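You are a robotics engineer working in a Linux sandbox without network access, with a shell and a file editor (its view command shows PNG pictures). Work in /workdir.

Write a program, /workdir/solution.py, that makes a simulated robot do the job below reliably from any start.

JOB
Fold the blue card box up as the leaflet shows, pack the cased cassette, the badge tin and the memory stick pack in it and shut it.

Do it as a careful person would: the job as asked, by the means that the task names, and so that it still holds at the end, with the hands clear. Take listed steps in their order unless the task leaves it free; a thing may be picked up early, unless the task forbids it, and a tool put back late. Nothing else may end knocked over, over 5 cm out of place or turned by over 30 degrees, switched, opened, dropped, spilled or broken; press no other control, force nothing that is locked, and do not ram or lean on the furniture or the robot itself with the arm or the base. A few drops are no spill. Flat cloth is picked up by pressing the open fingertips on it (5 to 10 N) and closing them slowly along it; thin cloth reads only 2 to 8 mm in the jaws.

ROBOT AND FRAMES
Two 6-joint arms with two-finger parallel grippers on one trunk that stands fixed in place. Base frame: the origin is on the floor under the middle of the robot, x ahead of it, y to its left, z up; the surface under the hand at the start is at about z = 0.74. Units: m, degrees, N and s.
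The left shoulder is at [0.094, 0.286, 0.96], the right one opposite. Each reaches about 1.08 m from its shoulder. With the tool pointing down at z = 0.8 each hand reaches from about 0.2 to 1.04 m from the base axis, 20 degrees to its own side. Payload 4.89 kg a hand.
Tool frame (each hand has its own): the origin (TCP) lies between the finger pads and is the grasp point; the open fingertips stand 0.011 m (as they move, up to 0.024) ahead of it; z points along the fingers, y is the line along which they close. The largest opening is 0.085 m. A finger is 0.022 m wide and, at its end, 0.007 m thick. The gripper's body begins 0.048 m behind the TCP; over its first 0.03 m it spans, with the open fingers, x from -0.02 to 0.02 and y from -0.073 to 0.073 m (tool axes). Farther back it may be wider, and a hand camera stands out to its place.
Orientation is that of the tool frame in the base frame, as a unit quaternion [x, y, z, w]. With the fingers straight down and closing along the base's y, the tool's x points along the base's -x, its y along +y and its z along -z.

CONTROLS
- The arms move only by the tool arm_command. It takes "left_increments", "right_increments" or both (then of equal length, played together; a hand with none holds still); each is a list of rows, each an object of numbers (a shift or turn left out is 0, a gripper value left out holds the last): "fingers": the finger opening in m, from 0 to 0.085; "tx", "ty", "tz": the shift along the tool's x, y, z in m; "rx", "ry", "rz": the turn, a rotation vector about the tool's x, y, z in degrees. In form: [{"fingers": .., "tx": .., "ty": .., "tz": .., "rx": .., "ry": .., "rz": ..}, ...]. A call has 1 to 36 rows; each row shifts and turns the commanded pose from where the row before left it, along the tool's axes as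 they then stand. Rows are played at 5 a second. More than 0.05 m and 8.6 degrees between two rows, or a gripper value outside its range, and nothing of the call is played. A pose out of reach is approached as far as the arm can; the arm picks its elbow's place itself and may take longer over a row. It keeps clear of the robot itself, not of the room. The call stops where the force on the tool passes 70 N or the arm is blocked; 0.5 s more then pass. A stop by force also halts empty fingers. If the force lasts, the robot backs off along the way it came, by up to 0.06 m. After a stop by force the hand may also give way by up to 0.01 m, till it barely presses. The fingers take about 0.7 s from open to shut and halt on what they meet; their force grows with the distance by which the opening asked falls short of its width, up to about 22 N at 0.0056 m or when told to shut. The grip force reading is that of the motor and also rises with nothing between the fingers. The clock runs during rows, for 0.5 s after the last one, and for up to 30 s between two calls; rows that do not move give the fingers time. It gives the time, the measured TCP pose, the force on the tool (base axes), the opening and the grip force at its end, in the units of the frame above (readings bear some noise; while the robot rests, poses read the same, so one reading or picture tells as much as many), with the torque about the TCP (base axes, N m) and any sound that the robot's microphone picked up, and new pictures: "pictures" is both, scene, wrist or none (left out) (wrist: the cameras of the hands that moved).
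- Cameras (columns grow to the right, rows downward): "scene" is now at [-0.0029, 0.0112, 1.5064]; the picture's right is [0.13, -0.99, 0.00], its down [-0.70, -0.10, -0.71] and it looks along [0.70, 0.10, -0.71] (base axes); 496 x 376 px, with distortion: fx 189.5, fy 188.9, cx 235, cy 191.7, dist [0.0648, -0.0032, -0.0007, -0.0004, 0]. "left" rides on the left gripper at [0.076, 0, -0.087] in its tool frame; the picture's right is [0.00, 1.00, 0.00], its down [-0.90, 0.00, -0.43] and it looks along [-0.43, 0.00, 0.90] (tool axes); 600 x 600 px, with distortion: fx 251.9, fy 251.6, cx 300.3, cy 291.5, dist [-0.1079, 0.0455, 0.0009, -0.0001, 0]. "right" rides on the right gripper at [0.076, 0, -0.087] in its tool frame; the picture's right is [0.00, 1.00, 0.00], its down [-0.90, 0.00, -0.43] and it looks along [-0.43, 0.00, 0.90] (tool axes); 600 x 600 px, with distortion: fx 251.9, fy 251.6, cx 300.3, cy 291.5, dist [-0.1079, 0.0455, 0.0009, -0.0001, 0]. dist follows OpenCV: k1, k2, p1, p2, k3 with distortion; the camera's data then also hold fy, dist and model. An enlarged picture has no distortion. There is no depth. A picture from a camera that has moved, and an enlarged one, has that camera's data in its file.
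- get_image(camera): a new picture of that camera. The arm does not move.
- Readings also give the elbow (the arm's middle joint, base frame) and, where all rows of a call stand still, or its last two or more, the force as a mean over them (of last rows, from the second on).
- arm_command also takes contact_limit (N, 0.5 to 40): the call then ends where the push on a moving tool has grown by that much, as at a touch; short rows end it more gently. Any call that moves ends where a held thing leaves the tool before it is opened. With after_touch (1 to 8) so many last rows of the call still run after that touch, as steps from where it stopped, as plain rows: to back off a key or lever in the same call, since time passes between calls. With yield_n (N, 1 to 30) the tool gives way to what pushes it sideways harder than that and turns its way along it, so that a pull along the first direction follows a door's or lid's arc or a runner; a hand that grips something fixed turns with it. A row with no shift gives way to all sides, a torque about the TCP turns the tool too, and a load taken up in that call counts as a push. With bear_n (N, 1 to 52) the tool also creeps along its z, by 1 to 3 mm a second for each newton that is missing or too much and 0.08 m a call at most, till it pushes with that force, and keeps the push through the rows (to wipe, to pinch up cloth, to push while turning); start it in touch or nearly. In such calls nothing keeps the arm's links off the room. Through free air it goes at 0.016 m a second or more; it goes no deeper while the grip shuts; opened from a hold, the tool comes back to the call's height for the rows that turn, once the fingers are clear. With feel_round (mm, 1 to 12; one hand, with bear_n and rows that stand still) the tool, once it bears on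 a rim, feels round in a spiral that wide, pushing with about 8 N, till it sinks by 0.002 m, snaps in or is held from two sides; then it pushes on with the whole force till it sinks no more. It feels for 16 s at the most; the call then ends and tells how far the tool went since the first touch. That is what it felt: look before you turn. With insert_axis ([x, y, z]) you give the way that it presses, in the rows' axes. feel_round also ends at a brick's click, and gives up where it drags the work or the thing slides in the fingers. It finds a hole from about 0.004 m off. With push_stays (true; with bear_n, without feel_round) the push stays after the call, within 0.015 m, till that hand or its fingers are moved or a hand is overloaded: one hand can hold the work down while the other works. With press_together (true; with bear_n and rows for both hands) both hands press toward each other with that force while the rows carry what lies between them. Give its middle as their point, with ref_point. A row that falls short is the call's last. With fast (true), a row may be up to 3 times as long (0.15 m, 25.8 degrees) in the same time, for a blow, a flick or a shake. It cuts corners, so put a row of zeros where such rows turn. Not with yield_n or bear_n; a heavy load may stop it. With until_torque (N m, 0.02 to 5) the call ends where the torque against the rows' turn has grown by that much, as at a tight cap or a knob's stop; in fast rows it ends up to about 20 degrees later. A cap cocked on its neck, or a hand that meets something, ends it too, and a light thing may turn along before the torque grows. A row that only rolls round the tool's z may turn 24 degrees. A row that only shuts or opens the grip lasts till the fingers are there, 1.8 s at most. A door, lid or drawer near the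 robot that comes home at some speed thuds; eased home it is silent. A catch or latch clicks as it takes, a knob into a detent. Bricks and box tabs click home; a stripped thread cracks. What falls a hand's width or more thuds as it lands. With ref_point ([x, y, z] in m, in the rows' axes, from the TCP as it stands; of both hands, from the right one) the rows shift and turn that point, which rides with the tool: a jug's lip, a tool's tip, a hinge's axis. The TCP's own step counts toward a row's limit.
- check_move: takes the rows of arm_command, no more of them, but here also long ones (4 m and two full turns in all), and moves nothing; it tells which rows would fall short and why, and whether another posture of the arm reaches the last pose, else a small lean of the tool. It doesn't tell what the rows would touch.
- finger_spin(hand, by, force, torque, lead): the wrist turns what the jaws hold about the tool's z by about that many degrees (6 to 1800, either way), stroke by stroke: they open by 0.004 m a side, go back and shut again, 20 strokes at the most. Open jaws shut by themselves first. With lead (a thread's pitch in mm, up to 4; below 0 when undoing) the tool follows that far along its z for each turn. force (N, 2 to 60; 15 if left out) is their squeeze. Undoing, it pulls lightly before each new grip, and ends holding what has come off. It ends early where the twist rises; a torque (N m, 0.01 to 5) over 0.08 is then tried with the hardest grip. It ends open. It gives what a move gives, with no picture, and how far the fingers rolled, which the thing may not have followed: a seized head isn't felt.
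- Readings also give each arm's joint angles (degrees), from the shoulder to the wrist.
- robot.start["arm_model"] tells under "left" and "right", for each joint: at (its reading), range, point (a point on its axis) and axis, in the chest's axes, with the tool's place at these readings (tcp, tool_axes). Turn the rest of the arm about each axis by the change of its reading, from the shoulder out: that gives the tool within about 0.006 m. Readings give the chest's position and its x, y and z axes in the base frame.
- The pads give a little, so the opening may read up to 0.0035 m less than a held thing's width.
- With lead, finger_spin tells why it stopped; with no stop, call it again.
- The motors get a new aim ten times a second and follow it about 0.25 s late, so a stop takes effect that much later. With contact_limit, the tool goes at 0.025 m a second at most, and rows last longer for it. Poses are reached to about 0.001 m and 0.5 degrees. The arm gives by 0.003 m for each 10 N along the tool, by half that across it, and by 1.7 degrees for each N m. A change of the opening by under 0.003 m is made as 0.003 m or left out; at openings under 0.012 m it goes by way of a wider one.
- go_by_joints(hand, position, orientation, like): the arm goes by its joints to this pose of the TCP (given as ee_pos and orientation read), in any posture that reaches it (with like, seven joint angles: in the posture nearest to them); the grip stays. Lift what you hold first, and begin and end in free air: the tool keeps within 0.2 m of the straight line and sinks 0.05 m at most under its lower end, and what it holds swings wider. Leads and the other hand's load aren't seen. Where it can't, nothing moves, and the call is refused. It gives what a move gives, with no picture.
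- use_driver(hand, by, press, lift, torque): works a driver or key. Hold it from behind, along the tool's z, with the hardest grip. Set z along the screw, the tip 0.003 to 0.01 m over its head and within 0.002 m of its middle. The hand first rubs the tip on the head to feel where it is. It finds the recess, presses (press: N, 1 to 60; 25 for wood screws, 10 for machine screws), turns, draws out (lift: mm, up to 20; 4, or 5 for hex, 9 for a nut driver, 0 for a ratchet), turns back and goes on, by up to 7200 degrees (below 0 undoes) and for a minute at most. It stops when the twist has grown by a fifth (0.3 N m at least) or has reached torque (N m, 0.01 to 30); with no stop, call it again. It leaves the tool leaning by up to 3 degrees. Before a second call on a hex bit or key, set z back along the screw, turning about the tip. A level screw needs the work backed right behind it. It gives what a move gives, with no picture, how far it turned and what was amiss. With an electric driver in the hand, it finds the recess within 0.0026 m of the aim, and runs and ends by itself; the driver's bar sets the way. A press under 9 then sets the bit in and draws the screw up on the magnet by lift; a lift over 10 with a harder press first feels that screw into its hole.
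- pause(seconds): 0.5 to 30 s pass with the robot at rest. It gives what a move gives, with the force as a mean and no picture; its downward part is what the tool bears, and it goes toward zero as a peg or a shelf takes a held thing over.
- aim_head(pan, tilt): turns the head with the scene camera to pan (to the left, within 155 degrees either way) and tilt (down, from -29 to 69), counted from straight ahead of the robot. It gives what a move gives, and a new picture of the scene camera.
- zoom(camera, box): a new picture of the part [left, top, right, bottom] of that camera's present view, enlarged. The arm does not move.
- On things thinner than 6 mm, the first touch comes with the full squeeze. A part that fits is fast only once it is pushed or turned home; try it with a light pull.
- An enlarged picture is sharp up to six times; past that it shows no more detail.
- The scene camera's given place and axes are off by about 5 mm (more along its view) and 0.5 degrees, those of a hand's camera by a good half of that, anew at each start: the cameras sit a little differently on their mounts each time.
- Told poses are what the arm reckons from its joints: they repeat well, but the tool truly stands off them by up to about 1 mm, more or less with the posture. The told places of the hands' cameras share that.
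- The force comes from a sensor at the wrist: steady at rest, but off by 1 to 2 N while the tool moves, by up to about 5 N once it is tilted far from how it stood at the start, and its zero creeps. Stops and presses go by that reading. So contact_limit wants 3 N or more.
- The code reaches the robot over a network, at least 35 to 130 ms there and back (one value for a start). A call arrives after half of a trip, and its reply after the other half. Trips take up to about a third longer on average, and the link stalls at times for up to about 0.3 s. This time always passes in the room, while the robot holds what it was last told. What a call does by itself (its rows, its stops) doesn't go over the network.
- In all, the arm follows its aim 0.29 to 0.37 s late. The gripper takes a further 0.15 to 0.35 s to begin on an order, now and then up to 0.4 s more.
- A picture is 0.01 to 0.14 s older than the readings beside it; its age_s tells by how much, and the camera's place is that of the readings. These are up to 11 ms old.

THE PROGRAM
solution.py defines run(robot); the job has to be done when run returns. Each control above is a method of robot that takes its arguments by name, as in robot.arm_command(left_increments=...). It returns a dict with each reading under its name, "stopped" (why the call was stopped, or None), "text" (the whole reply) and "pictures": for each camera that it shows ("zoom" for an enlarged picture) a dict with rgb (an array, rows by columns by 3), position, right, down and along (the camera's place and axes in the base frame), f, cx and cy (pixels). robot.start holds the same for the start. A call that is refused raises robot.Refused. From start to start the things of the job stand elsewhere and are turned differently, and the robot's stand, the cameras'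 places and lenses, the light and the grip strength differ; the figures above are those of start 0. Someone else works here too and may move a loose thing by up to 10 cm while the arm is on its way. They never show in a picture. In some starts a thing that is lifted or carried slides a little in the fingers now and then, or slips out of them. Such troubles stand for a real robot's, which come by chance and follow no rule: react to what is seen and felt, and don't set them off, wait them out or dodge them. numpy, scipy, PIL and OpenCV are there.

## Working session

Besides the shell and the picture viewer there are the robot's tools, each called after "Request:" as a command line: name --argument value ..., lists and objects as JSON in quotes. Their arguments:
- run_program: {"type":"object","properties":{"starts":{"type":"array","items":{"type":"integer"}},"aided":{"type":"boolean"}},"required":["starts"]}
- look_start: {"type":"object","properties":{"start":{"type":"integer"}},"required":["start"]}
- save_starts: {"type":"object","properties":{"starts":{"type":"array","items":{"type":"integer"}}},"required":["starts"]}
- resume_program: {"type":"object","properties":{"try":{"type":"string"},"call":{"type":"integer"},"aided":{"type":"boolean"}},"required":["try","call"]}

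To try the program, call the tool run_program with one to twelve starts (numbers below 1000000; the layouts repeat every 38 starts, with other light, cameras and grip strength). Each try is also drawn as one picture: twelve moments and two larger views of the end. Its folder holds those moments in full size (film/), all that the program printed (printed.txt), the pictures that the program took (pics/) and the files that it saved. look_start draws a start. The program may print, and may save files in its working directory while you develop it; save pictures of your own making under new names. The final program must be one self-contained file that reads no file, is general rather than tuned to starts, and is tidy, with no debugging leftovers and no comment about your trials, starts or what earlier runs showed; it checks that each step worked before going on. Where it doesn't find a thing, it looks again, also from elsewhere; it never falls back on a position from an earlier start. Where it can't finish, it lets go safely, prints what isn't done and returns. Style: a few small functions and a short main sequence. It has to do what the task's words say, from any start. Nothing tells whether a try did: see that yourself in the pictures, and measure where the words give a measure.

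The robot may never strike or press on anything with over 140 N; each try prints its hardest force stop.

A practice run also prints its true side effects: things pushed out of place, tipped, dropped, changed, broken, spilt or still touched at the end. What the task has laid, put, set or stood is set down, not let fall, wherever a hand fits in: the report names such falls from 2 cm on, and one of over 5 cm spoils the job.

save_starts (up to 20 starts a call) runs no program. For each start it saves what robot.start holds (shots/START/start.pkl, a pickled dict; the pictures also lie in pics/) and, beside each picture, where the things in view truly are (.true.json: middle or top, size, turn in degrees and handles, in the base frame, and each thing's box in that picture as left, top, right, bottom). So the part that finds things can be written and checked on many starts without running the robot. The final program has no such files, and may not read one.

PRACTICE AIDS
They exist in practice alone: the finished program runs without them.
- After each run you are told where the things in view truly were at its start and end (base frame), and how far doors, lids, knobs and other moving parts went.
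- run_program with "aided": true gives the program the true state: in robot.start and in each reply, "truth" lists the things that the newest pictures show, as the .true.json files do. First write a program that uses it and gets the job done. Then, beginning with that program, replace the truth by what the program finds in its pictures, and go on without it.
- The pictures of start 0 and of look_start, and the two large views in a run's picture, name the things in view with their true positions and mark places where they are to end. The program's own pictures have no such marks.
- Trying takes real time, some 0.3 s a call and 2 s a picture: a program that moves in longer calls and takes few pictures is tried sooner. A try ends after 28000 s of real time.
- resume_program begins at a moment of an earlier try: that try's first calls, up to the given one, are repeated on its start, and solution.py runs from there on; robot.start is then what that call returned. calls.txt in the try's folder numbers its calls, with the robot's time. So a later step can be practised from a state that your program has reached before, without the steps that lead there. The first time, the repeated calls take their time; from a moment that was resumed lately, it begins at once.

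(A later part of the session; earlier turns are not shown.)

```bash
cd /workdir; cat src/c_vision.py src/d_bench.py
```

```text
# ------------------------------------------------------------------ pictures

BROWN = np.float32([0.26, -0.42])                # about the table's log red/green and log blue/green


class View:
    """A picture, its camera, and the correction for the way that camera sits on its mount.

    Its tint tells how much redder and how much bluer each pixel is than the brown table.
    """

    def __init__(self, picture, camera, mounts):
        self.picture, self.camera, self.mounts = picture, camera, mounts
        self.rgb = cv2.GaussianBlur(picture['rgb'].astype(np.float32), (0, 0), 0.7)
        self.axes = np.array([picture['right'], picture['down'], picture['along']])
        self.eye = 1000 * np.array(picture['position']) + mounts[camera][:3] @ self.axes
        red, green, blue = np.moveaxis(self.rgb + 6, -1, 0)
        self.tint = np.dstack([np.log(red / green), np.log(blue / green)])
        pixels = self.project(np.mgrid[520:950:6, -600:700:6, 740:741].reshape(3, 1, -1).T)
        samples = sample(np.dstack([self.tint, red]), pixels)
        brown = (np.linalg.norm(samples[..., :2] - BROWN, axis=2) < 0.25) & (np.abs(samples[..., 2] - 145) < 105)
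        if camera != 'scene':
            brown &= pixels[..., 1] < picture['cy']              # the gripper fills the lower half
        self.tint -= np.median(samples[brown, :2], 0) if brown.sum() > 30 else BROWN

    def project(self, points, mount=None):
        mount = self.mounts[self.camera] if mount is None else mount
        picture = self.picture
        seen = ((points - 1000 * np.array(picture['position'])) @ self.axes.T - mount[:3]) @ turn(mount[3:], 0.1)
        x, y = np.moveaxis(seen[..., :2] / np.maximum(seen[..., 2:], 1), -1, 0)
        if picture.get('dist') is not None:
            k1, k2, p1, p2, k3 = picture['dist']
            r = x * x + y * y
            gain = 1 + r * (k1 + r * (k2 + r * k3))
            x, y = (x * gain + 2 * p1 * x * y + p2 * (r + 2 * x * x),
                    y * gain + 2 * p2 * x * y + p1 * (r + 2 * y * y))
        return np.stack([picture['f'] * x + picture['cx'], picture.get('fy', picture['f']) * y + picture['cy']], -1)

    def top_view(self, image, xs, ys, z):
        """An image of this view, resampled on a level grid (rows: x, columns: y)."""
        return sample(image, self.project(np.stack(np.broadcast_arrays(xs[:, None], ys, z), -1)))

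    def blue(self):
        redder, bluer = np.moveaxis(self.tint, -1, 0)
        return ramp(bluer - redder, 0.55, 0.75) * ramp(bluer, 0.25, 0.35) * ramp(self.rgb[..., 0], 245, 225)

    def teal(self):
        redder, bluer = np.moveaxis(self.tint, -1, 0)
        return ramp(-redder, 0.35, 0.5) * ramp(bluer, 0.3, 0.2)

    def off_table(self):
        """The tint against the table close by, which changes with the light on it."""
        def blur(image):
            small = cv2.resize(image, None, fx=0.2, fy=0.2, interpolation=cv2.INTER_AREA)
            return cv2.resize(cv2.GaussianBlur(small, (0, 0), 5), image.shape[1::-1]).reshape(image.shape)

        table_tint = np.zeros(2, np.float32)
        for _ in range(2):
            table = np.float32(np.linalg.norm(self.tint - table_tint, axis=2) < 0.13)
            table = cv2.erode(table, np.ones((3, 3)))[..., None]
            table_tint = (blur(self.tint * table) + 0.03 * table_tint) / (blur(table) + 0.03)
        return np.moveaxis(self.tint - table_tint, -1, 0)


def sample(image, pixels):
    pixels = np.clip(pixels, -10, 5000).astype(np.float32)
    return cv2.remap(image.astype(np.float32), pixels[..., 0], pixels[..., 1], cv2.INTER_LINEAR)


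def ramp(value, low, high):
    return np.clip((value - low) / (high - low), 0, 1)


def match(view, evidence, solids, around, reach, yaws, cell):
    """Slide the silhouette of convex solids over the table; gives the best score, place and yaw.

    `evidence` has two layers: what should fill the silhouette, and what should not lie round it.
    """
    def shadow(solid):
        rays = around + solid - view.eye
        return ((view.eye + rays * ((around[2] - view.eye[2]) / rays[:, 2:]) - around) / cell)[:, 1::-1]

    shadows = {yaw: [shadow(solid @ turn(Z, yaw).T) for solid in solids] for yaw in yaws}
    border, span = int(np.ceil(8 / cell)), int(reach / cell)
    half = int(max(np.abs(points).max() for parts in shadows.values() for points in parts)) + border + 2
    steps = cell * np.arange(-half - span, half + span + 1)
    top = view.top_view(evidence, around[0] + steps, around[1] + steps, around[2])
    best = -np.inf, around, 0
    for yaw, parts in shadows.items():
        stamp = np.zeros((2 * half + 1, 2 * half + 1), np.uint8)
        for points in parts:
            cv2.fillConvexPoly(stamp, cv2.convexHull(np.int32(16 * (points + half))), 1, shift=4)
        ring = cv2.dilate(stamp, cv2.getStructuringElement(cv2.MORPH_ELLIPSE, (2 * border + 1,) * 2)) - stamp
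        kernel = np.dstack([stamp / stamp.sum(), -(ring / ring.sum())]).astype(np.float32)
        scores = cv2.matchTemplate(top, kernel, cv2.TM_CCORR)
        _, score, _, (column, row) = cv2.minMaxLoc(scores)
        if score > best[0]:
            best = score, around + cell * np.array([row - span, column - span, 0]), yaw
    return best


def border_points(placed, chosen, faces):
    """Where the chosen border samples lie, on the inner (+1) or the outer (-1) face of the card."""
    points = BORDER[chosen] + faces[:, None] * Z * CARD / 2
    for name, (rotation, shift) in placed.items():
        own = OWNER[chosen] == name
        points[own] = points[own] @ rotation.T + shift
    return points


def find_edges(view, box, reach):
    """Pair the model's visible blue borders with borders in the picture, up to `reach` pixels off.

    Gives the samples' indices, their faces, their normals in the picture, the pixels found and
    how far off these are (inf: none found).
    """
    placed = placements(box)
    rotations = np.array([placed[name][0] for name in OWNER])
    out, up = np.einsum('nij,nj->ni', rotations, BORDER_NORMAL), rotations[:, :, 2]
    sight = unit(view.eye - border_points(placed, slice(None), np.zeros(len(OWNER))))
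    facing = (sight * up).sum(1)
    points = border_points(placed, slice(None), np.sign(facing))
    pixels = view.project(points)
    along = unit(view.project(points + np.cross(out, up)) - pixels)
    normals = along[:, ::-1] * [1, -1]
    normals *= np.sign(((view.project(points + out) - pixels) * normals).sum(1))[:, None]
    shows_cut = IS_CUT & ((sight * out).sum(1) > 0.45)
    chosen = np.flatnonzero(
        (np.abs(facing) > 0.12) & (first_hit(placed, view.eye, points - out) < 2)
        & (shows_cut & (first_hit(placed, view.eye, points + 1.5 * out) < 1)
           | np.isinf(first_hit(placed, view.eye, points + 3.5 * out)))
        & (np.abs(pixels / view.rgb.shape[1::-1] - 0.5) < 0.49).all(1))
    if not len(chosen):
        return chosen, facing[chosen], normals[chosen], pixels[chosen], facing[chosen]
    pixels, normals, along = pixels[chosen], normals[chosen], along[chosen]
    offsets = np.arange(-reach - 1.5, reach + 1.6, 0.25)
    line = pixels[:, None] + offsets[:, None] * normals[:, None]
    layers = np.dstack([view.rgb[..., 2] - view.rgb[..., 0], view.blue()])
    profile = np.mean([sample(layers, line + k * along[:, None]) for k in (-2, -1, 0, 1, 2)], 0)
    drop = (profile[:, 3:-9, 0] - profile[:, 9:-3, 0]) * (profile[:, :-12, 1] > 0.5) * (profile[:, 12:, 1] < 0.6)
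    best = np.argmax(drop / (1 + (offsets[6:-6] / (2 * reach)) ** 2), 1)
    off = offsets[6:-6][best]
    found = (drop.max(1) > 6) & (np.abs(off) < reach)
    return chosen, np.sign(facing[chosen]), normals, pixels + off[:, None] * normals, np.where(found, off, np.inf)


def agreement(view, box, panels=PANELS):
    """Of these panels' borders that should show: how many do, and how many there are."""
    chosen, _, _, _, off = find_edges(view, box, 3)
    off = off[np.isin(OWNER[chosen], list(panels))]
    return np.exp(-(off / 1.5) ** 2).sum(), len(off)


def best_angle(view, box, name):
    """The angle of a crease at which the panels that it carries agree best with the picture."""
    def score(angle):
        shown, due = agreement(view, {**box, name: angle}, carried_by(name))
        return shown - 0.4 * due - abs(angle - box[name]) / 20

    return max(np.arange(-15.0, 126, 1.5), key=score)


def fit(views, box, spread, reaches=(8, 4, 3, 3)):
    """Refine the box's values (and cameras' mounts) named in `spread`, which tells how far off each may be."""
    values = {**box, **views[0].mounts}
    prior = np.hstack([values[key] for key in spread])
    scale = np.hstack([np.broadcast_to(spread[key], np.shape(values[key])) for key in spread])
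    ends = np.cumsum([np.size(values[key]) for key in spread])

    def unpack(vector):
        return {**values, **{key: part if len(part) > 1 else part[0]
                             for key, part in zip(spread, np.split(vector, ends))}}

    def misfit(vector):
        trial = unpack(vector)
        placed = placements(trial)
        return np.hstack([((view.project(border_points(placed, chosen, faces), trial[view.camera]) - pixels)
                           * normals).sum(1) for view, (chosen, faces, normals, pixels) in zip(views, pairs)]
                         + [(vector - prior) / scale])

    vector = prior
    for reach in reaches:
        pairs = [[part[np.isfinite(edges[-1])] for part in edges[:-1]]
                 for edges in (find_edges(view, values, reach) for view in views)]
        vector = least_squares(misfit, vector, loss='cauchy', f_scale=reach / 4, x_scale=scale, max_nfev=8).x
        values = unpack(vector)
        views[0].mounts.update({camera: values[camera] for camera in views[0].mounts})
    return {key: values[key] for key in box}


# The things to pack, each with the ways it may lie: length, width (between the jaws) and height.
CASSETTE, TIN, PACK = 'cased cassette', 'badge tin', 'memory stick pack'
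STANCES = {CASSETTE: [(109, 17, 70), (109, 70, 17)], TIN: [(51, 51, 18)], PACK: [(78, 34, 17), (78, 17, 34)]}
Thing = namedtuple('Thing', 'score name size place yaw')


def thing_evidence(view, name):
    """Where a thing's colours show: the cassette red, the tin grey, the pack yellow, and all white in glare."""
    redder, bluer = view.off_table()
    other = 1 - np.maximum(view.blue(), ramp(-redder, 0.4, 0.5))
    foreign = ramp(np.hypot(redder, bluer), 0.08, 0.16) * other
    pale = ramp(bluer, 0.06, 0.14) * other
    if name == CASSETTE:
        own = np.maximum(ramp(redder, 0.12, 0.28), pale * ramp(view.rgb[..., 0], 130, 170))
    elif name == TIN:
        own = pale * ramp(-redder, 0.04, 0.1)
    else:
        own = np.max([ramp(-redder, 0.04, 0.1) * ramp(-0.5 * redder - bluer, 0, 0.06),
                      ramp(-redder - bluer, 0.15, 0.3), foreign * ramp(view.rgb[..., 1], 225, 240)], 0) * other
    return np.dstack([own, np.maximum(1.2 * own, 0.4 * foreign)])


def thing_solid(name, size):
    """What shows in a thing's colours: only the top of the tin, whose side mirrors the table."""
    length, width, height = size
    if name == TIN:
        return np.array([(length / 2 * cos(a), width / 2 * sin(a), height) for a in range(0, 360, 15)])
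    return np.array([(u * length / 2, v * width / 2, z) for u in (-1, 1) for v in (-1, 1)
                     for z in (0, height)])


def find_thing(view, name, places, reach, fine):
    """The best match of a thing near each of these places, the best of them first."""
    evidence, found = thing_evidence(view, name), []
    for size in STANCES[name]:
        solids = [thing_solid(name, size)]
        for place in places:
            score, place, yaw = match(view, evidence, solids, place, reach, [0] if name == TIN else range(0, 180, 10), 3)
            for span in (6, 2, 1) if fine else ():
                yaws = [0] if name == TIN else yaw + np.arange(-span, span + 1)
                score, place, yaw = match(view, evidence, solids, place, 6 + span, yaws, 0.75)
            found.append(Thing(score, name, size, place, nearest(yaw, -10, 180)))
    return sorted(found, key=lambda thing: -thing.score)


# ------------------------------------------------------------------ what is known, and looking

PLACE = {'x': 10, 'y': 10, 'yaw': 5}
HOVER = 140                      # fingertips' height for moving about and looking down


class Bench:
    """The robot, and what it has found out about the table, the box and the things to pack."""

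    def __init__(self, robot):
        self.robot, self.arms = robot, Arms(robot)
        self.mounts = {'scene': np.zeros(6), 'left': np.zeros(6)}
        self.box = {'x': 650.0, 'y': -50.0, 'z': 740.0, 'yaw': -90.0, **dict.fromkeys(PANELS, 0.0)}
        self.scene = self.edge = self.right_limit = None
        self.last_seen = {}
        self.slack = {**PLACE, 'scene': (1, 1, 12, 1, 1, 1)}     # what a measurement may change, and how far

    @property
    def frame(self):
        return Frame([self.box['x'], self.box['y'], self.box['z']], self.box['yaw'])

    def spot(self, x, y):
        return np.array([x, y, self.box['z']])

    def square(self, x, y):
        """The frame of a box that stands at x, y, square to the table with its lid away from the robot."""
        return Frame(self.spot(x, y), -90)

    def aim_head(self, pan, tilt):
        self.scene = View(self.robot.aim_head(pan=pan, tilt=tilt)['pictures']['scene'], 'scene', self.mounts)

    def close_up(self, points, margin):
        """An enlarged picture of the scene camera that holds these points."""
        size = np.array(self.scene.rgb.shape[1::-1])
        pixels = self.scene.project(np.vstack([np.vstack(points) + margin * way for way in (X, -X, Y, -Y)]))
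        span = size * np.clip((np.ptp(pixels, axis=0) / size).max(), 0.125, 1)
        corner = np.clip((pixels.min(0) + pixels.max(0) - span) / 2, 0, size - span)
        reply = self.robot.zoom(camera='scene', box=[int(round(c)) for c in (*corner, *(corner + span))])
        return View(reply['pictures']['zoom'], 'scene', self.mounts)

    def overview(self):
        return self.close_up([self.spot(self.edge or 450, -450), self.spot(self.edge or 450, 650),
                              self.spot(1000, 0)], 30)

    def hand_view(self):
        return View(self.robot.get_image(camera='left')['pictures']['left'], 'left', self.mounts)

    def rise(self):
        for hand in NAME:
            self.arms.lift(hand, self.box['z'] + HOVER - 20, 25)

    def stand_off(self):
        """Both hands back and to the sides, so that the whole table shows."""
        self.rise()
        self.arms.move({hand: self.square(300, 0).tip(500 * hand, 0, 300, attitude(0), WIDE) for hand in NAME})
        self.arms.take_stock()

    def step_aside(self):
        """Both hands up and either side of the box."""
        self.rise()
        ys = np.vstack(panel_corners(self.box))[:, 1]
        self.arms.move({hand: self.square(max(self.box['x'], 520), y).tip(130 * hand, 0, 170, attitude(90 * hand))
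                        for hand, y in ((LEFT, ys.max()), (RIGHT, ys.min()))})
        self.arms.take_stock()

    def search_box(self, reach, yaws):
        """Find the box anew by its blue silhouette."""
        view = self.overview()
        solids = panel_corners({**self.box, 'x': 0, 'y': 0, 'z': 0, 'yaw': 0})
        place = self.frame.origin
        for span in (reach, 30):
            _, place, yaw = match(view, np.dstack([view.blue()] * 2), solids, place, span, yaws, 4)
        self.box.update(x=place[0], y=place[1], yaw=nearest(float(yaw), -150))

    def measure(self, creases, reaches):
        view = self.close_up(panel_corners(self.box), 25)
        box = fit([view], self.box, self.slack, reaches)
        for name in creases:
            box[name] = best_angle(view, box, name)
        box = fit([view], box, {**self.slack, **dict.fromkeys(creases, 5)}, (4, 3, 3))
        shown, due = agreement(view, box)
        if shown > 0.45 * due:
            self.box = box
        return shown > 0.45 * due

    def look(self, *creases):
        """Measure where the box is, and these creases. If it does not show there, look for it again."""
        self.step_aside()
        if self.measure(creases, (12, 6, 4)):
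            return
        for pan, tilt in ((5, 50), (-8, 44), (5, 50)):
            self.stand_off()
            self.aim_head(pan, tilt)
            self.search_box(350, range(0, 360, 3))
            if self.measure(creases, (16, 10, 6, 4)):
                return
        raise Trouble('the box is not to be seen in the shape that it should have')

    def calibrate(self):
        """Tie the cameras to the arms: the hand looks at the flat blank from three sides."""
        for _ in range(3):
            self.look()
            self.arms.move({RIGHT: self.square(450, -550).tip(0, 0, 200, attitude(90))})
            views, before = [self.close_up(panel_corners(self.box), 25)], dict(self.mounts)
            for spin in (-90, 0, 90):
                self.arms.move({LEFT: self.square(self.box['x'], self.box['y']).tip(0, 0, 130, attitude(spin), WIDE)})
                views.append(self.hand_view())
            self.arms.move({LEFT: self.square(self.box['x'], self.box['y']).tip(-150, 0, 150, attitude(0))})
            box = fit(views, self.box, {**PLACE, 'scene': 5, 'left': 3}, (16, 10, 6, 4, 3, 3))
            if all(shown > 0.45 * due for shown, due in (agreement(view, box) for view in views)):
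                self.box, self.slack = box, PLACE
                return
            self.mounts.update(before)
        raise Trouble('the cameras do not agree on where the blank lies')

    def find_edge(self):
        """The table's front edge: the upper of the two steps in colour that its face makes."""
        view = self.close_up([self.spot(x, self.box['y'] + y) for x in (350, 620) for y in (-330, 330)], 0)
        xs, ys = np.arange(350.0, 620), self.box['y'] + np.arange(-330.0, 330, 3)
        top = np.log(view.top_view(view.rgb, xs, ys, self.box['z']) + 6)
        steps = np.linalg.norm(np.median(top[4:] - top[:-4], 1), axis=1)
        peaks = [i for i in range(3, len(steps) - 3) if steps[i] == steps[i - 3:i + 4].max() > 0.4 * steps.max()]
        if steps.max() < 0.15 or not peaks:
            raise Trouble("the table's edge is not to be seen")
        self.edge = xs[max(i for i in peaks if i < steps.argmax() + 25) + 2]

    def clutter(self, dark=0):
        """Points of the table, 5 mm apart, where something other than the blank shows, or where it is this dark."""
        view = self.overview()
        xs, ys = self.edge + np.arange(10.0, 440, 5), np.arange(-600.0, 750, 5)
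        foreign = (np.hypot(*view.off_table()) > 0.14) & (cv2.dilate(view.blue(), np.ones((5, 5))) < 0.9)
        foreign, light = (view.top_view(image, xs, ys, self.box['z']) for image in (foreign, view.rgb[..., 0]))
        taken = np.uint8((foreign > 0.5) | (light < dark * np.median(light)))
        rows, columns = np.nonzero(cv2.morphologyEx(taken, cv2.MORPH_OPEN, np.ones((3, 3))))
        return np.column_stack([xs[rows], ys[columns]])

    def hover(self, place, height=HOVER):
        """The left hand over a place, or as near to that as it reaches, with its camera looking at it."""
        place = place - unit(place - shoulder(place)) * max(0, np.linalg.norm(place - shoulder(place)) - 850)
        self.arms.lift(LEFT, self.box['z'] + height - 20, 25)
        self.arms.move({LEFT: Frame(place, -90).tip(0, 0, height, attitude(0), WIDE)})

    def seen_from_above(self, name, place, reach=30):
        self.hover(place)
        thing = find_thing(self.hand_view(), name, [place], reach, True)[0]
        if thing.score < (0.69 if thing.size[1] > 60 else 0.6):     # any broad red thing half fits a flat cassette
            return None
        self.last_seen[name] = thing.place
        return thing

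    def locate(self, name):
        """Find a thing with the scene camera and confirm it with the hand's; the hand stays above it."""
        expected = self.last_seen.get(name, self.frame.origin)
        tiles = [self.spot(self.edge + x, y) for x in (60, 210, 360) for y in range(-300, 700, 150)]
        for _ in range(2):
            self.stand_off()
            found = find_thing(self.overview(), name, tiles, 85, False)
            found.sort(key=lambda thing: np.linalg.norm(thing.place - expected) / 2500 - thing.score)
            tried = []
            for guess in found:
                if len(tried) < 3 and guess.score > 0.2 and all(np.linalg.norm(guess.place - p) > 40 for p in tried):
                    tried.append(guess.place)
                    thing = self.seen_from_above(name, guess.place) or self.seen_from_above(name, guess.place, 110)
                    if thing:
                        return thing
        for place in sorted(tiles, key=lambda place: np.linalg.norm(place - expected))[:12]:
            thing = self.seen_from_above(name, place, 85)
            if thing:
                return thing
        raise Trouble('the %s is not to be seen' % name)


def shoulder(place):
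    """Where the left arm's first axis passes the height of a place."""
    return np.array([60, 420, place[2]])
```

```bash
cd /workdir; cat src/e_things.py src/g_fold.py src/h_front.py
```

```text
# ------------------------------------------------------------------ carrying the loose things

LOW = 30                         # things are carried this high over the table


def holding(thing):
    """Gives the function that tells the hand's pose for the thing's underside at a place and yaw,
    rolled to its left."""
    away = thing.place - shoulder(thing.place)
    lean = np.clip((np.linalg.norm(away) - 850) / 4, 0, 20) * (unit(away) @ turn(Z, thing.yaw) @ X)
    height = max(thing.size[2] - 16, 4) + FINGER * abs(sin(lean))

    def pose(place, yaw, lift=0, opening=None, roll=0):
        position, rotation, _ = Frame(0 * Z, yaw).tip(0, 0, height, attitude(-90, lean, 180), 0, thing.size[1])
        rolled = turn(turn(Z, yaw) @ X, -roll)
        return Pose(place + rolled @ position + Z * (lift + thing.size[1] / 2 * sin(roll)), rolled @ rotation, opening)
    return pose


def is_held(arms, thing):
    return abs(arms.opening(LEFT) - thing.size[1] + 1) < 4


def draw_out(bench, thing):
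    """Draw a thing that the fingers cannot get round into the open, with the fingertips on its top."""
    bench.stand_off()
    points = np.vstack([bench.clutter(0.45), border_points(placements(bench.box), slice(None), 0 * IS_CUT)[:, :2]])
    offsets = (points - thing.place[:2] - [thing.size[2] / 2, 0]) @ turn(Z, thing.yaw)[:2, :2]
    others = points[(np.abs(offsets) > np.array(thing.size[:2]) / 2 + 12).any(1)]
    spots = [thing.place + 40 * turn(Z, angle) @ X for angle in range(0, 360, 15)]
    spot = min((spot for spot in spots if spot[0] > min(bench.edge + 60, thing.place[0])),
               key=lambda spot: np.exp(-((others - spot[:2]) ** 2).sum(1) / 60 ** 2).sum())
    top = Frame(thing.place, thing.yaw).tip(0, 0, thing.size[2], attitude(-90), 8)
    bench.arms.move({LEFT: raised(top, 100)})
    bench.arms.press(LEFT, top, 10)
    bench.arms.move({LEFT: Pose(bench.arms.aim[LEFT].position + spot - thing.place)}, step=10, limit=20)


def pick_up(bench, thing):
    """Take a thing across its width and lift it a little. Gives False, with an empty hand, if that fails."""
    arms, pose = bench.arms, holding(thing)
    opening = min(thing.size[1] + 18, WIDE)
    arms.move({LEFT: pose(thing.place, thing.yaw, 90 - thing.size[2] / 2, opening)})
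    if arms.move({LEFT: pose(thing.place, thing.yaw)}, step=5, limit=7):
        again = bench.seen_from_above(thing.name, thing.place)
        if again and np.linalg.norm(again.place - thing.place) < 6:
            draw_out(bench, again)
        return False
    arms.grip(LEFT, 0)
    if is_held(arms, thing):
        lost = arms.move({LEFT: pose(thing.place, thing.yaw, LOW)}, step=10, carrying=True)
        if not lost and is_held(arms, thing):
            return True
        arms.move({LEFT: pose(thing.place, thing.yaw)}, step=3, limit=5)
    arms.grip(LEFT, opening)
    return False


def carry(bench, name, path):
    """Move the held thing along a path; False if it leaves the fingers."""
    arms, width = bench.arms, bench.arms.opening(LEFT)
    if arms.move({LEFT: path}, step=25, twist=6, carrying=True) or arms.opening(LEFT) < width - 5:
        bench.last_seen[name] = bench.spot(*arms.fingertip(LEFT)[:2])
        return False
    return True


def set_down(bench, thing, pose):
    """Lower the held thing until it stands on something, and let go."""
    bench.arms.move({LEFT: raised(pose, 16)}, step=5, limit=5)
    bench.arms.move({LEFT: raised(pose, -4)}, step=1.5, limit=4)
    bench.arms.grip(LEFT, thing.size[1] + 10)
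    bench.last_seen[thing.name] = bench.spot(*pose.position[:2])
    bench.rise()


def free_spot(bench, clutter, least_y, wanted_y):
    """A place along the table's front edge with room for a thing and the fingers."""
    spots = [np.array([bench.edge + x, y]) for x in (70, 80, 90) for y in np.arange(least_y, 700, 10)]
    spots = [spot for spot in spots if np.linalg.norm((clutter - spot) / [70, 60], axis=1).min(initial=9) > 1]
    if not spots:
        raise Trouble('there is no room to put a thing aside')
    return bench.spot(*min(spots, key=lambda spot: abs(spot[1] - wanted_y) + spot[0] / 10))


def put_aside(bench, thing, spot):
    pose = holding(thing)
    if pick_up(bench, thing) and carry(bench, thing.name, [
            pose(bench.spot(spot[0], thing.place[1]), 0, LOW), pose(spot, 0, LOW)]):
        set_down(bench, thing, pose(spot, 0))


# ------------------------------------------------------------------ folding the tray

def pinch_side(bench, z, lean):
    """Take the right side wall between the right hand's fingers; False if it is not there."""
    arms, tilt = bench.arms, bench.box['base']
    arms.move({RIGHT: [wall_pose(bench.frame, tilt, 110, lean, 40), wall_pose(bench.frame, tilt, z, lean, 40)]})
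    arms.grip(RIGHT, 0)
    if not 1 < arms.opening(RIGHT) < 8:
        arms.grip(RIGHT, 40)
        return False
    return True


def wall_pose(frame, tilt, z, lean, opening=None):
    """The right hand astride the right side wall, z above the tray's floor, with the tray tilted."""
    back, up = -10 - 76.5, z - CARD / 2
    return frame.tip(97, 76.5 + back * cos(tilt) + up * sin(tilt), CARD / 2 - back * sin(tilt) + up * cos(tilt),
                     attitude(0, lean - tilt, 270), opening, 0)


def slide(bench, x, y):
    """Bring the box to x, y, square to the table, by its right side wall."""
    goal = bench.square(x, y)
    for _ in range(4):
        if np.linalg.norm((bench.frame.origin - goal.origin) / [2, 6, 1]) < 1 and abs(bench.box['yaw'] + 90) < 1:
            return
        if pinch_side(bench, 14, 0):
            bench.arms.move({RIGHT: wall_pose(goal, 0, 14, 0)}, step=15, twist=5)
            bench.arms.grip(RIGHT, 40)
            bench.box.update(x=x, y=y, yaw=-90.0)
        bench.look()
    raise Trouble('the box could not be slid into place')


def bend(bench, name, goal, over, wait, stroke, also=()):
    """Repeat a folding stroke, each time farther, until the crease rests at its goal."""
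    for _ in range(4):
        stroke(over, wait)
        bench.box[name] = goal + 2.0
        bench.look(name, *also)
        if bench.box[name] >= goal:
            return
        if bench.box[name] > goal / 2:
            over, wait = min(over + (goal + 2 - bench.box[name]) / 0.6, max(over, 170)), wait + 3
    if bench.box[name] < goal - 10:
        raise Trouble('the %s springs back to %.0f degrees' % (name, bench.box[name]))


def raise_panel(bench, name, worker, length, radius, holder_lean=20, force=24):
    """The stroke for a panel that lies flat on the table: one hand holds the card down behind its crease,
    the other lifts the free edge by friction, gets under it and bends it over."""
    arms, holder = bench.arms, -worker
    outline, away = PANELS[name][1], -NORMALS[name][0]

    def stroke(over, wait):
        middle = outline[:2].mean(0) if 'wing' not in name else [outline[0, 0], 207, 0]
        crease = Frame(bench.frame.point(*middle[:2]), bench.box['yaw'] + np.degrees(np.arctan2(away[1], away[0])))
        hold = crease.tip(-128, 0, CARD + FINGER * sin(holder_lean), attitude(-90, holder_lean, 180), WIDE)

        def upright(u, z):
            return crease.tip(u + FINGER, 0, z, attitude(90))

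        def leaning(u, z):
            return crease.tip(u + 10.6, 0, z - 2.8, attitude(90, 15, 0))

        def on_face(angle, at, below=0):
            return leaning(at * cos(angle) + 1.5 * sin(angle) - below * sin(15),
                           1.5 + at * sin(angle) - 1.5 * cos(angle) - below * cos(15))

        arms.move({worker: upright(length + 11, 90), holder: raised(hold, 85)})
        arms.press(holder, hold, 38)
        if bench.box[name] < 15:
            arms.move({worker: upright(length + 11, 6)})
            arms.move({worker: upright(length + 11, -1.5)}, step=3)
            arms.push(worker, upright(length, -1.5), -crease.axes[:, 0], force)
            overdrive = (arms.pose(worker).position - arms.aim[worker].position) @ crease.axes[:, 0]
            arms.move({worker: [upright((length - overdrive) * cos(a), (length - overdrive) * sin(a))
                                for a in range(7, 58, 7)]})
            arms.move({worker: [upright((length + 3) * cos(50), length * sin(50)),
                                upright(length + 8, 0.73 * length)]}, step=5)
        arms.move({worker: leaning(length + 5, 7)}, step=10)
        arms.move({worker: [on_face(a, length, length - radius) for a in range(22, 76, 6)]
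                   + [on_face(a, radius) for a in np.linspace(78, over, 10)]})
        arms.wait(wait)
        arms.move({worker: [on_face(a, radius) for a in np.linspace(over, 70, 8)] + [leaning(30, 90)]})
        arms.move({holder: raised(hold, 6)}, step=5)
    return stroke


def fold_sides(bench):
    """fold the side walls up"""
    for hand in (RIGHT, LEFT):
        side = NAME[hand] + ' side'
        bend(bench, side, 83, 151, 12, raise_panel(bench, side, hand, 45.5, 35),
             (NAME[hand] + ' front ear', NAME[hand] + ' back ear'))
        slide(bench, bench.edge + SIDES_BACK, working_y(bench))


def turn_ear(bench, hand, end):
    """The stroke that turns an ear of a raised side inward; then it nudges the side upright again."""
    arms = bench.arms

    def stroke(over, wait):
        frame, outward_azimuth = bench.frame, 90 - 90 * hand
        held = attitude(90 * hand, 5, outward_azimuth)
        hold = frame.tip(-40 * hand, 0, CARD + FINGER * sin(20), attitude(-90 * hand, 20, outward_azimuth + 180), WIDE)

        def on_ear(angle, z=20):
            normal = np.array([cos(angle), sin(angle)])
            u, v = ([99 - 34 * sin(angle), 73.5 + 34 * cos(angle)] + 1.5 * normal
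                    + np.clip(3 * normal, -1, 1) * [10.5, 11])
            return frame.tip(hand * u, end * v, z, held)

        arms.move({hand: on_ear(-35, 90), -hand: raised(hold, 85)})
        arms.press(-hand, hold, 25)
        arms.move({hand: [on_ear(-35)] + [on_ear(a) for a in np.linspace(-35, over, 22)]})
        arms.wait(wait)
        arms.move({hand: [on_ear(a) for a in np.linspace(over, 65, 8)] + [on_ear(65, 70)]
                   + [frame.tip(122 * hand, 0, z, held) for z in (70, 30)]})
        arms.move({hand: [frame.tip(u * hand, 0, 30, held) for u in (106, 122)]}, step=4)
        arms.move({-hand: raised(hold, 6)}, step=5)
    return stroke


def fold_ears(bench):
    """turn the four ears in"""
    for hand in (RIGHT, LEFT):
        for end, ear in ((-1, ' front ear'), (1, ' back ear')):
            bend(bench, NAME[hand] + ear, 84, 160, 5, turn_ear(bench, hand, end), [NAME[hand] + ' side'])


FRONT_BACK = 105                 # the base's middle behind the table's edge while the front is folded
FRONT, INNER = -76.5, -128.3     # v of the front wall's crease, and of the inner wall's while that lies flat


def poking(frame, u, v, z, lean):
    """The shut left fingers leaning toward the robot, with the far corner of their tip at u, v, z."""
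    return frame.tip(u, v - 6.5 * cos(lean), z - 6.5 * sin(lean), attitude(-90, lean, 270))


def under_panel(frame, u, crease, radius, angle, lean, beyond=0):
    """The left fingers on the outside of a panel that juts over the table's edge, their tip `beyond` that point."""
    return poking(frame, u, crease - radius * cos(angle) - 1.5 * sin(angle) + beyond * sin(lean),
                  1.5 + radius * sin(angle) - 1.5 * cos(angle) - beyond * cos(lean), lean)


def holding_floor(frame, hand, v):
    """Shut fingers on the tray's floor, leaning out of the other hand's way."""
    return frame.tip(15 * hand, v, 7, attitude(90 * hand, 22, 90 - 30 * hand))


def crease_inner_wall(bench):
    """crease the inner wall so that it will roll in"""
    arms = bench.arms

    def stroke(over, wait):
        frame, early = bench.frame, bench.box['inner wall'] < 35
        over = min(over, 94 if early else 165)
        hold = frame.tip(40, -116, CARD, attitude(180)) if early else holding_floor(frame, RIGHT, -20)

        def on_face(angle):
            return under_panel(frame, -40, INNER, np.interp(angle, [80, 105, 150], [33, 27, 30]), angle,
                               20 if early else 15)

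        arms.move({LEFT: poking(frame, -40, -195, 110, 35), RIGHT: raised(hold, 90)})
        arms.move({LEFT: [poking(frame, -40, v, -35, 35) for v in (-195, -158)]})
        arms.press(RIGHT, hold, 35)
        arms.move({LEFT: [under_panel(frame, -40, INNER, 46, a, 35 - a / 4, 26 - a / 5) for a in range(0, 61, 10)]
                   + [on_face(a) for a in np.linspace(70, over, 10)]}, step=5)
        arms.wait(wait)
        arms.move({LEFT: [on_face(a) for a in np.linspace(over, 70, 6)] + [poking(frame, -40, -185, 30, 20)]})
        arms.move({RIGHT: raised(hold, 6)}, step=5)

    slide(bench, bench.edge + SIDES_BACK, working_y(bench))
    bend(bench, 'inner wall', 38, 94, 3, stroke)
    bend(bench, 'inner wall', 76, 160, 6, stroke)


def raise_front(bench):
    """The stroke that lifts the front wall from under its overhang."""
    arms = bench.arms

    def stroke(over, wait):
        frame, over = bench.frame, min(over, 95)
        hold = holding_floor(frame, RIGHT, 55)
        arms.move({LEFT: poking(frame, 0, -170, 110, 35), RIGHT: raised(hold, 85)})
        arms.move({LEFT: [poking(frame, 0, -170, 10, 35), poking(frame, 0, -140, -13, 35)]})
        arms.press(RIGHT, hold, 35)
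        arms.move({LEFT: [under_panel(frame, 0, FRONT, 52, a, 35 - a / 5, 18) for a in range(0, 61, 10)]
                   + [under_panel(frame, 0, FRONT, 35, a, 20) for a in np.linspace(70, over, 4)]}, step=5)
        arms.wait(wait)
        arms.move({LEFT: [under_panel(frame, 0, FRONT, 35, a, 20) for a in (80, 65, 50, 40)]
                   + [poking(frame, 0, -140, 30, 20)]})
        arms.move({RIGHT: raised(hold, 6)}, step=5)
    return stroke


def roll_in(bench, hand):
    """One hand stands the front wall up and pinches the inner wall down; the other presses the tabs home."""
    arms, frame = bench.arms, bench.frame

    def jaws(v, z, opening, lean):
        return frame.tip(15 * hand, v + opening / 2 * cos(lean), z + opening / 2 * sin(lean),
                         attitude(90 * hand, lean, 270), opening)

    def on_inner_wall(slope):
        lean = np.interp(slope, [20, 75], [25, 0])
        v = np.interp(slope, [50, 90], [-75, -70.5]) + 37 * cos(slope) + 1.5 * sin(slope)
        z = np.interp(slope, [50, 90], [52.5, 49]) - 37 * sin(slope) + 1.5 * cos(slope)
        opening = (v + 77.5) / cos(lean)
        return jaws(-77.5, z - opening * sin(lean), opening, lean)

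    hold = holding_floor(frame, -hand, 55)
    ridge = frame.tip(-65 * hand, -73, 55, attitude(-90 * hand, 30, 90 + 90 * hand))
    arms.move({hand: jaws(-125, 90, 80, 25), -hand: raised(hold, 85)})
    arms.press(-hand, hold, 35)
    arms.move({hand: jaws(-120, 25, 80, 25)}, step=20)
    arms.move({hand: [jaws(-100, 25, 80, 25), jaws(-77.5, 36, 70, 25)]}, step=5)
    arms.move({hand: [jaws(-77.5, 38, 55, 25), jaws(-77.5, 38, 44, 25)]
               + [on_inner_wall(slope) for slope in range(0, 81, 5) for _ in range(2)]
               + [on_inner_wall(90)._replace(opening=0)] * 4}, step=3, twist=3)
    arms.move({-hand: raised(hold, 25)}, step=10)
    arms.move({-hand: [frame.tip(-60 * hand, 40, 90, attitude(-90 * hand, 30, 90 + 90 * hand)), raised(ridge, 22)]})
    arms.press(-hand, ridge, 45)
    arms.grip(hand, 35)
    arms.lift(hand, frame.origin[2] + 110)
    arms.move({-hand: raised(ridge, 10)}, step=5)


def press_ridge(bench):
    """Press the wall top level above both tabs."""
    for u in (-45, 45):
        ridge = bench.frame.tip(u, -70, RIM + 1, attitude(0))
        bench.arms.move({RIGHT: raised(ridge, 30)})
        bench.arms.press(RIGHT, ridge, 52)
        bench.arms.move({RIGHT: raised(ridge, 15)}, step=5)


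def fold_front(bench):
    """fold the front wall up and roll it over until its tabs click home"""
    slide(bench, bench.edge + FRONT_BACK, working_y(bench))
    bend(bench, 'front wall', 42, 93, 5, raise_front(bench))
    bench.arms.heard = ''
    for hand in (LEFT, RIGHT, LEFT, RIGHT):
        roll_in(bench, hand)
        bench.box.update(dict.fromkeys(carried_by('front wall') + carried_by('left side')
                                       + carried_by('right side'), 90.0))
        bench.look('front wall')
        if bench.box['front wall'] > 80:
            press_ridge(bench)
            if bench.arms.heard.count('click') >= 2:
                return bench.look()
    if bench.box['front wall'] < 80:
        raise Trouble("the inner wall's tabs do not hold")
```

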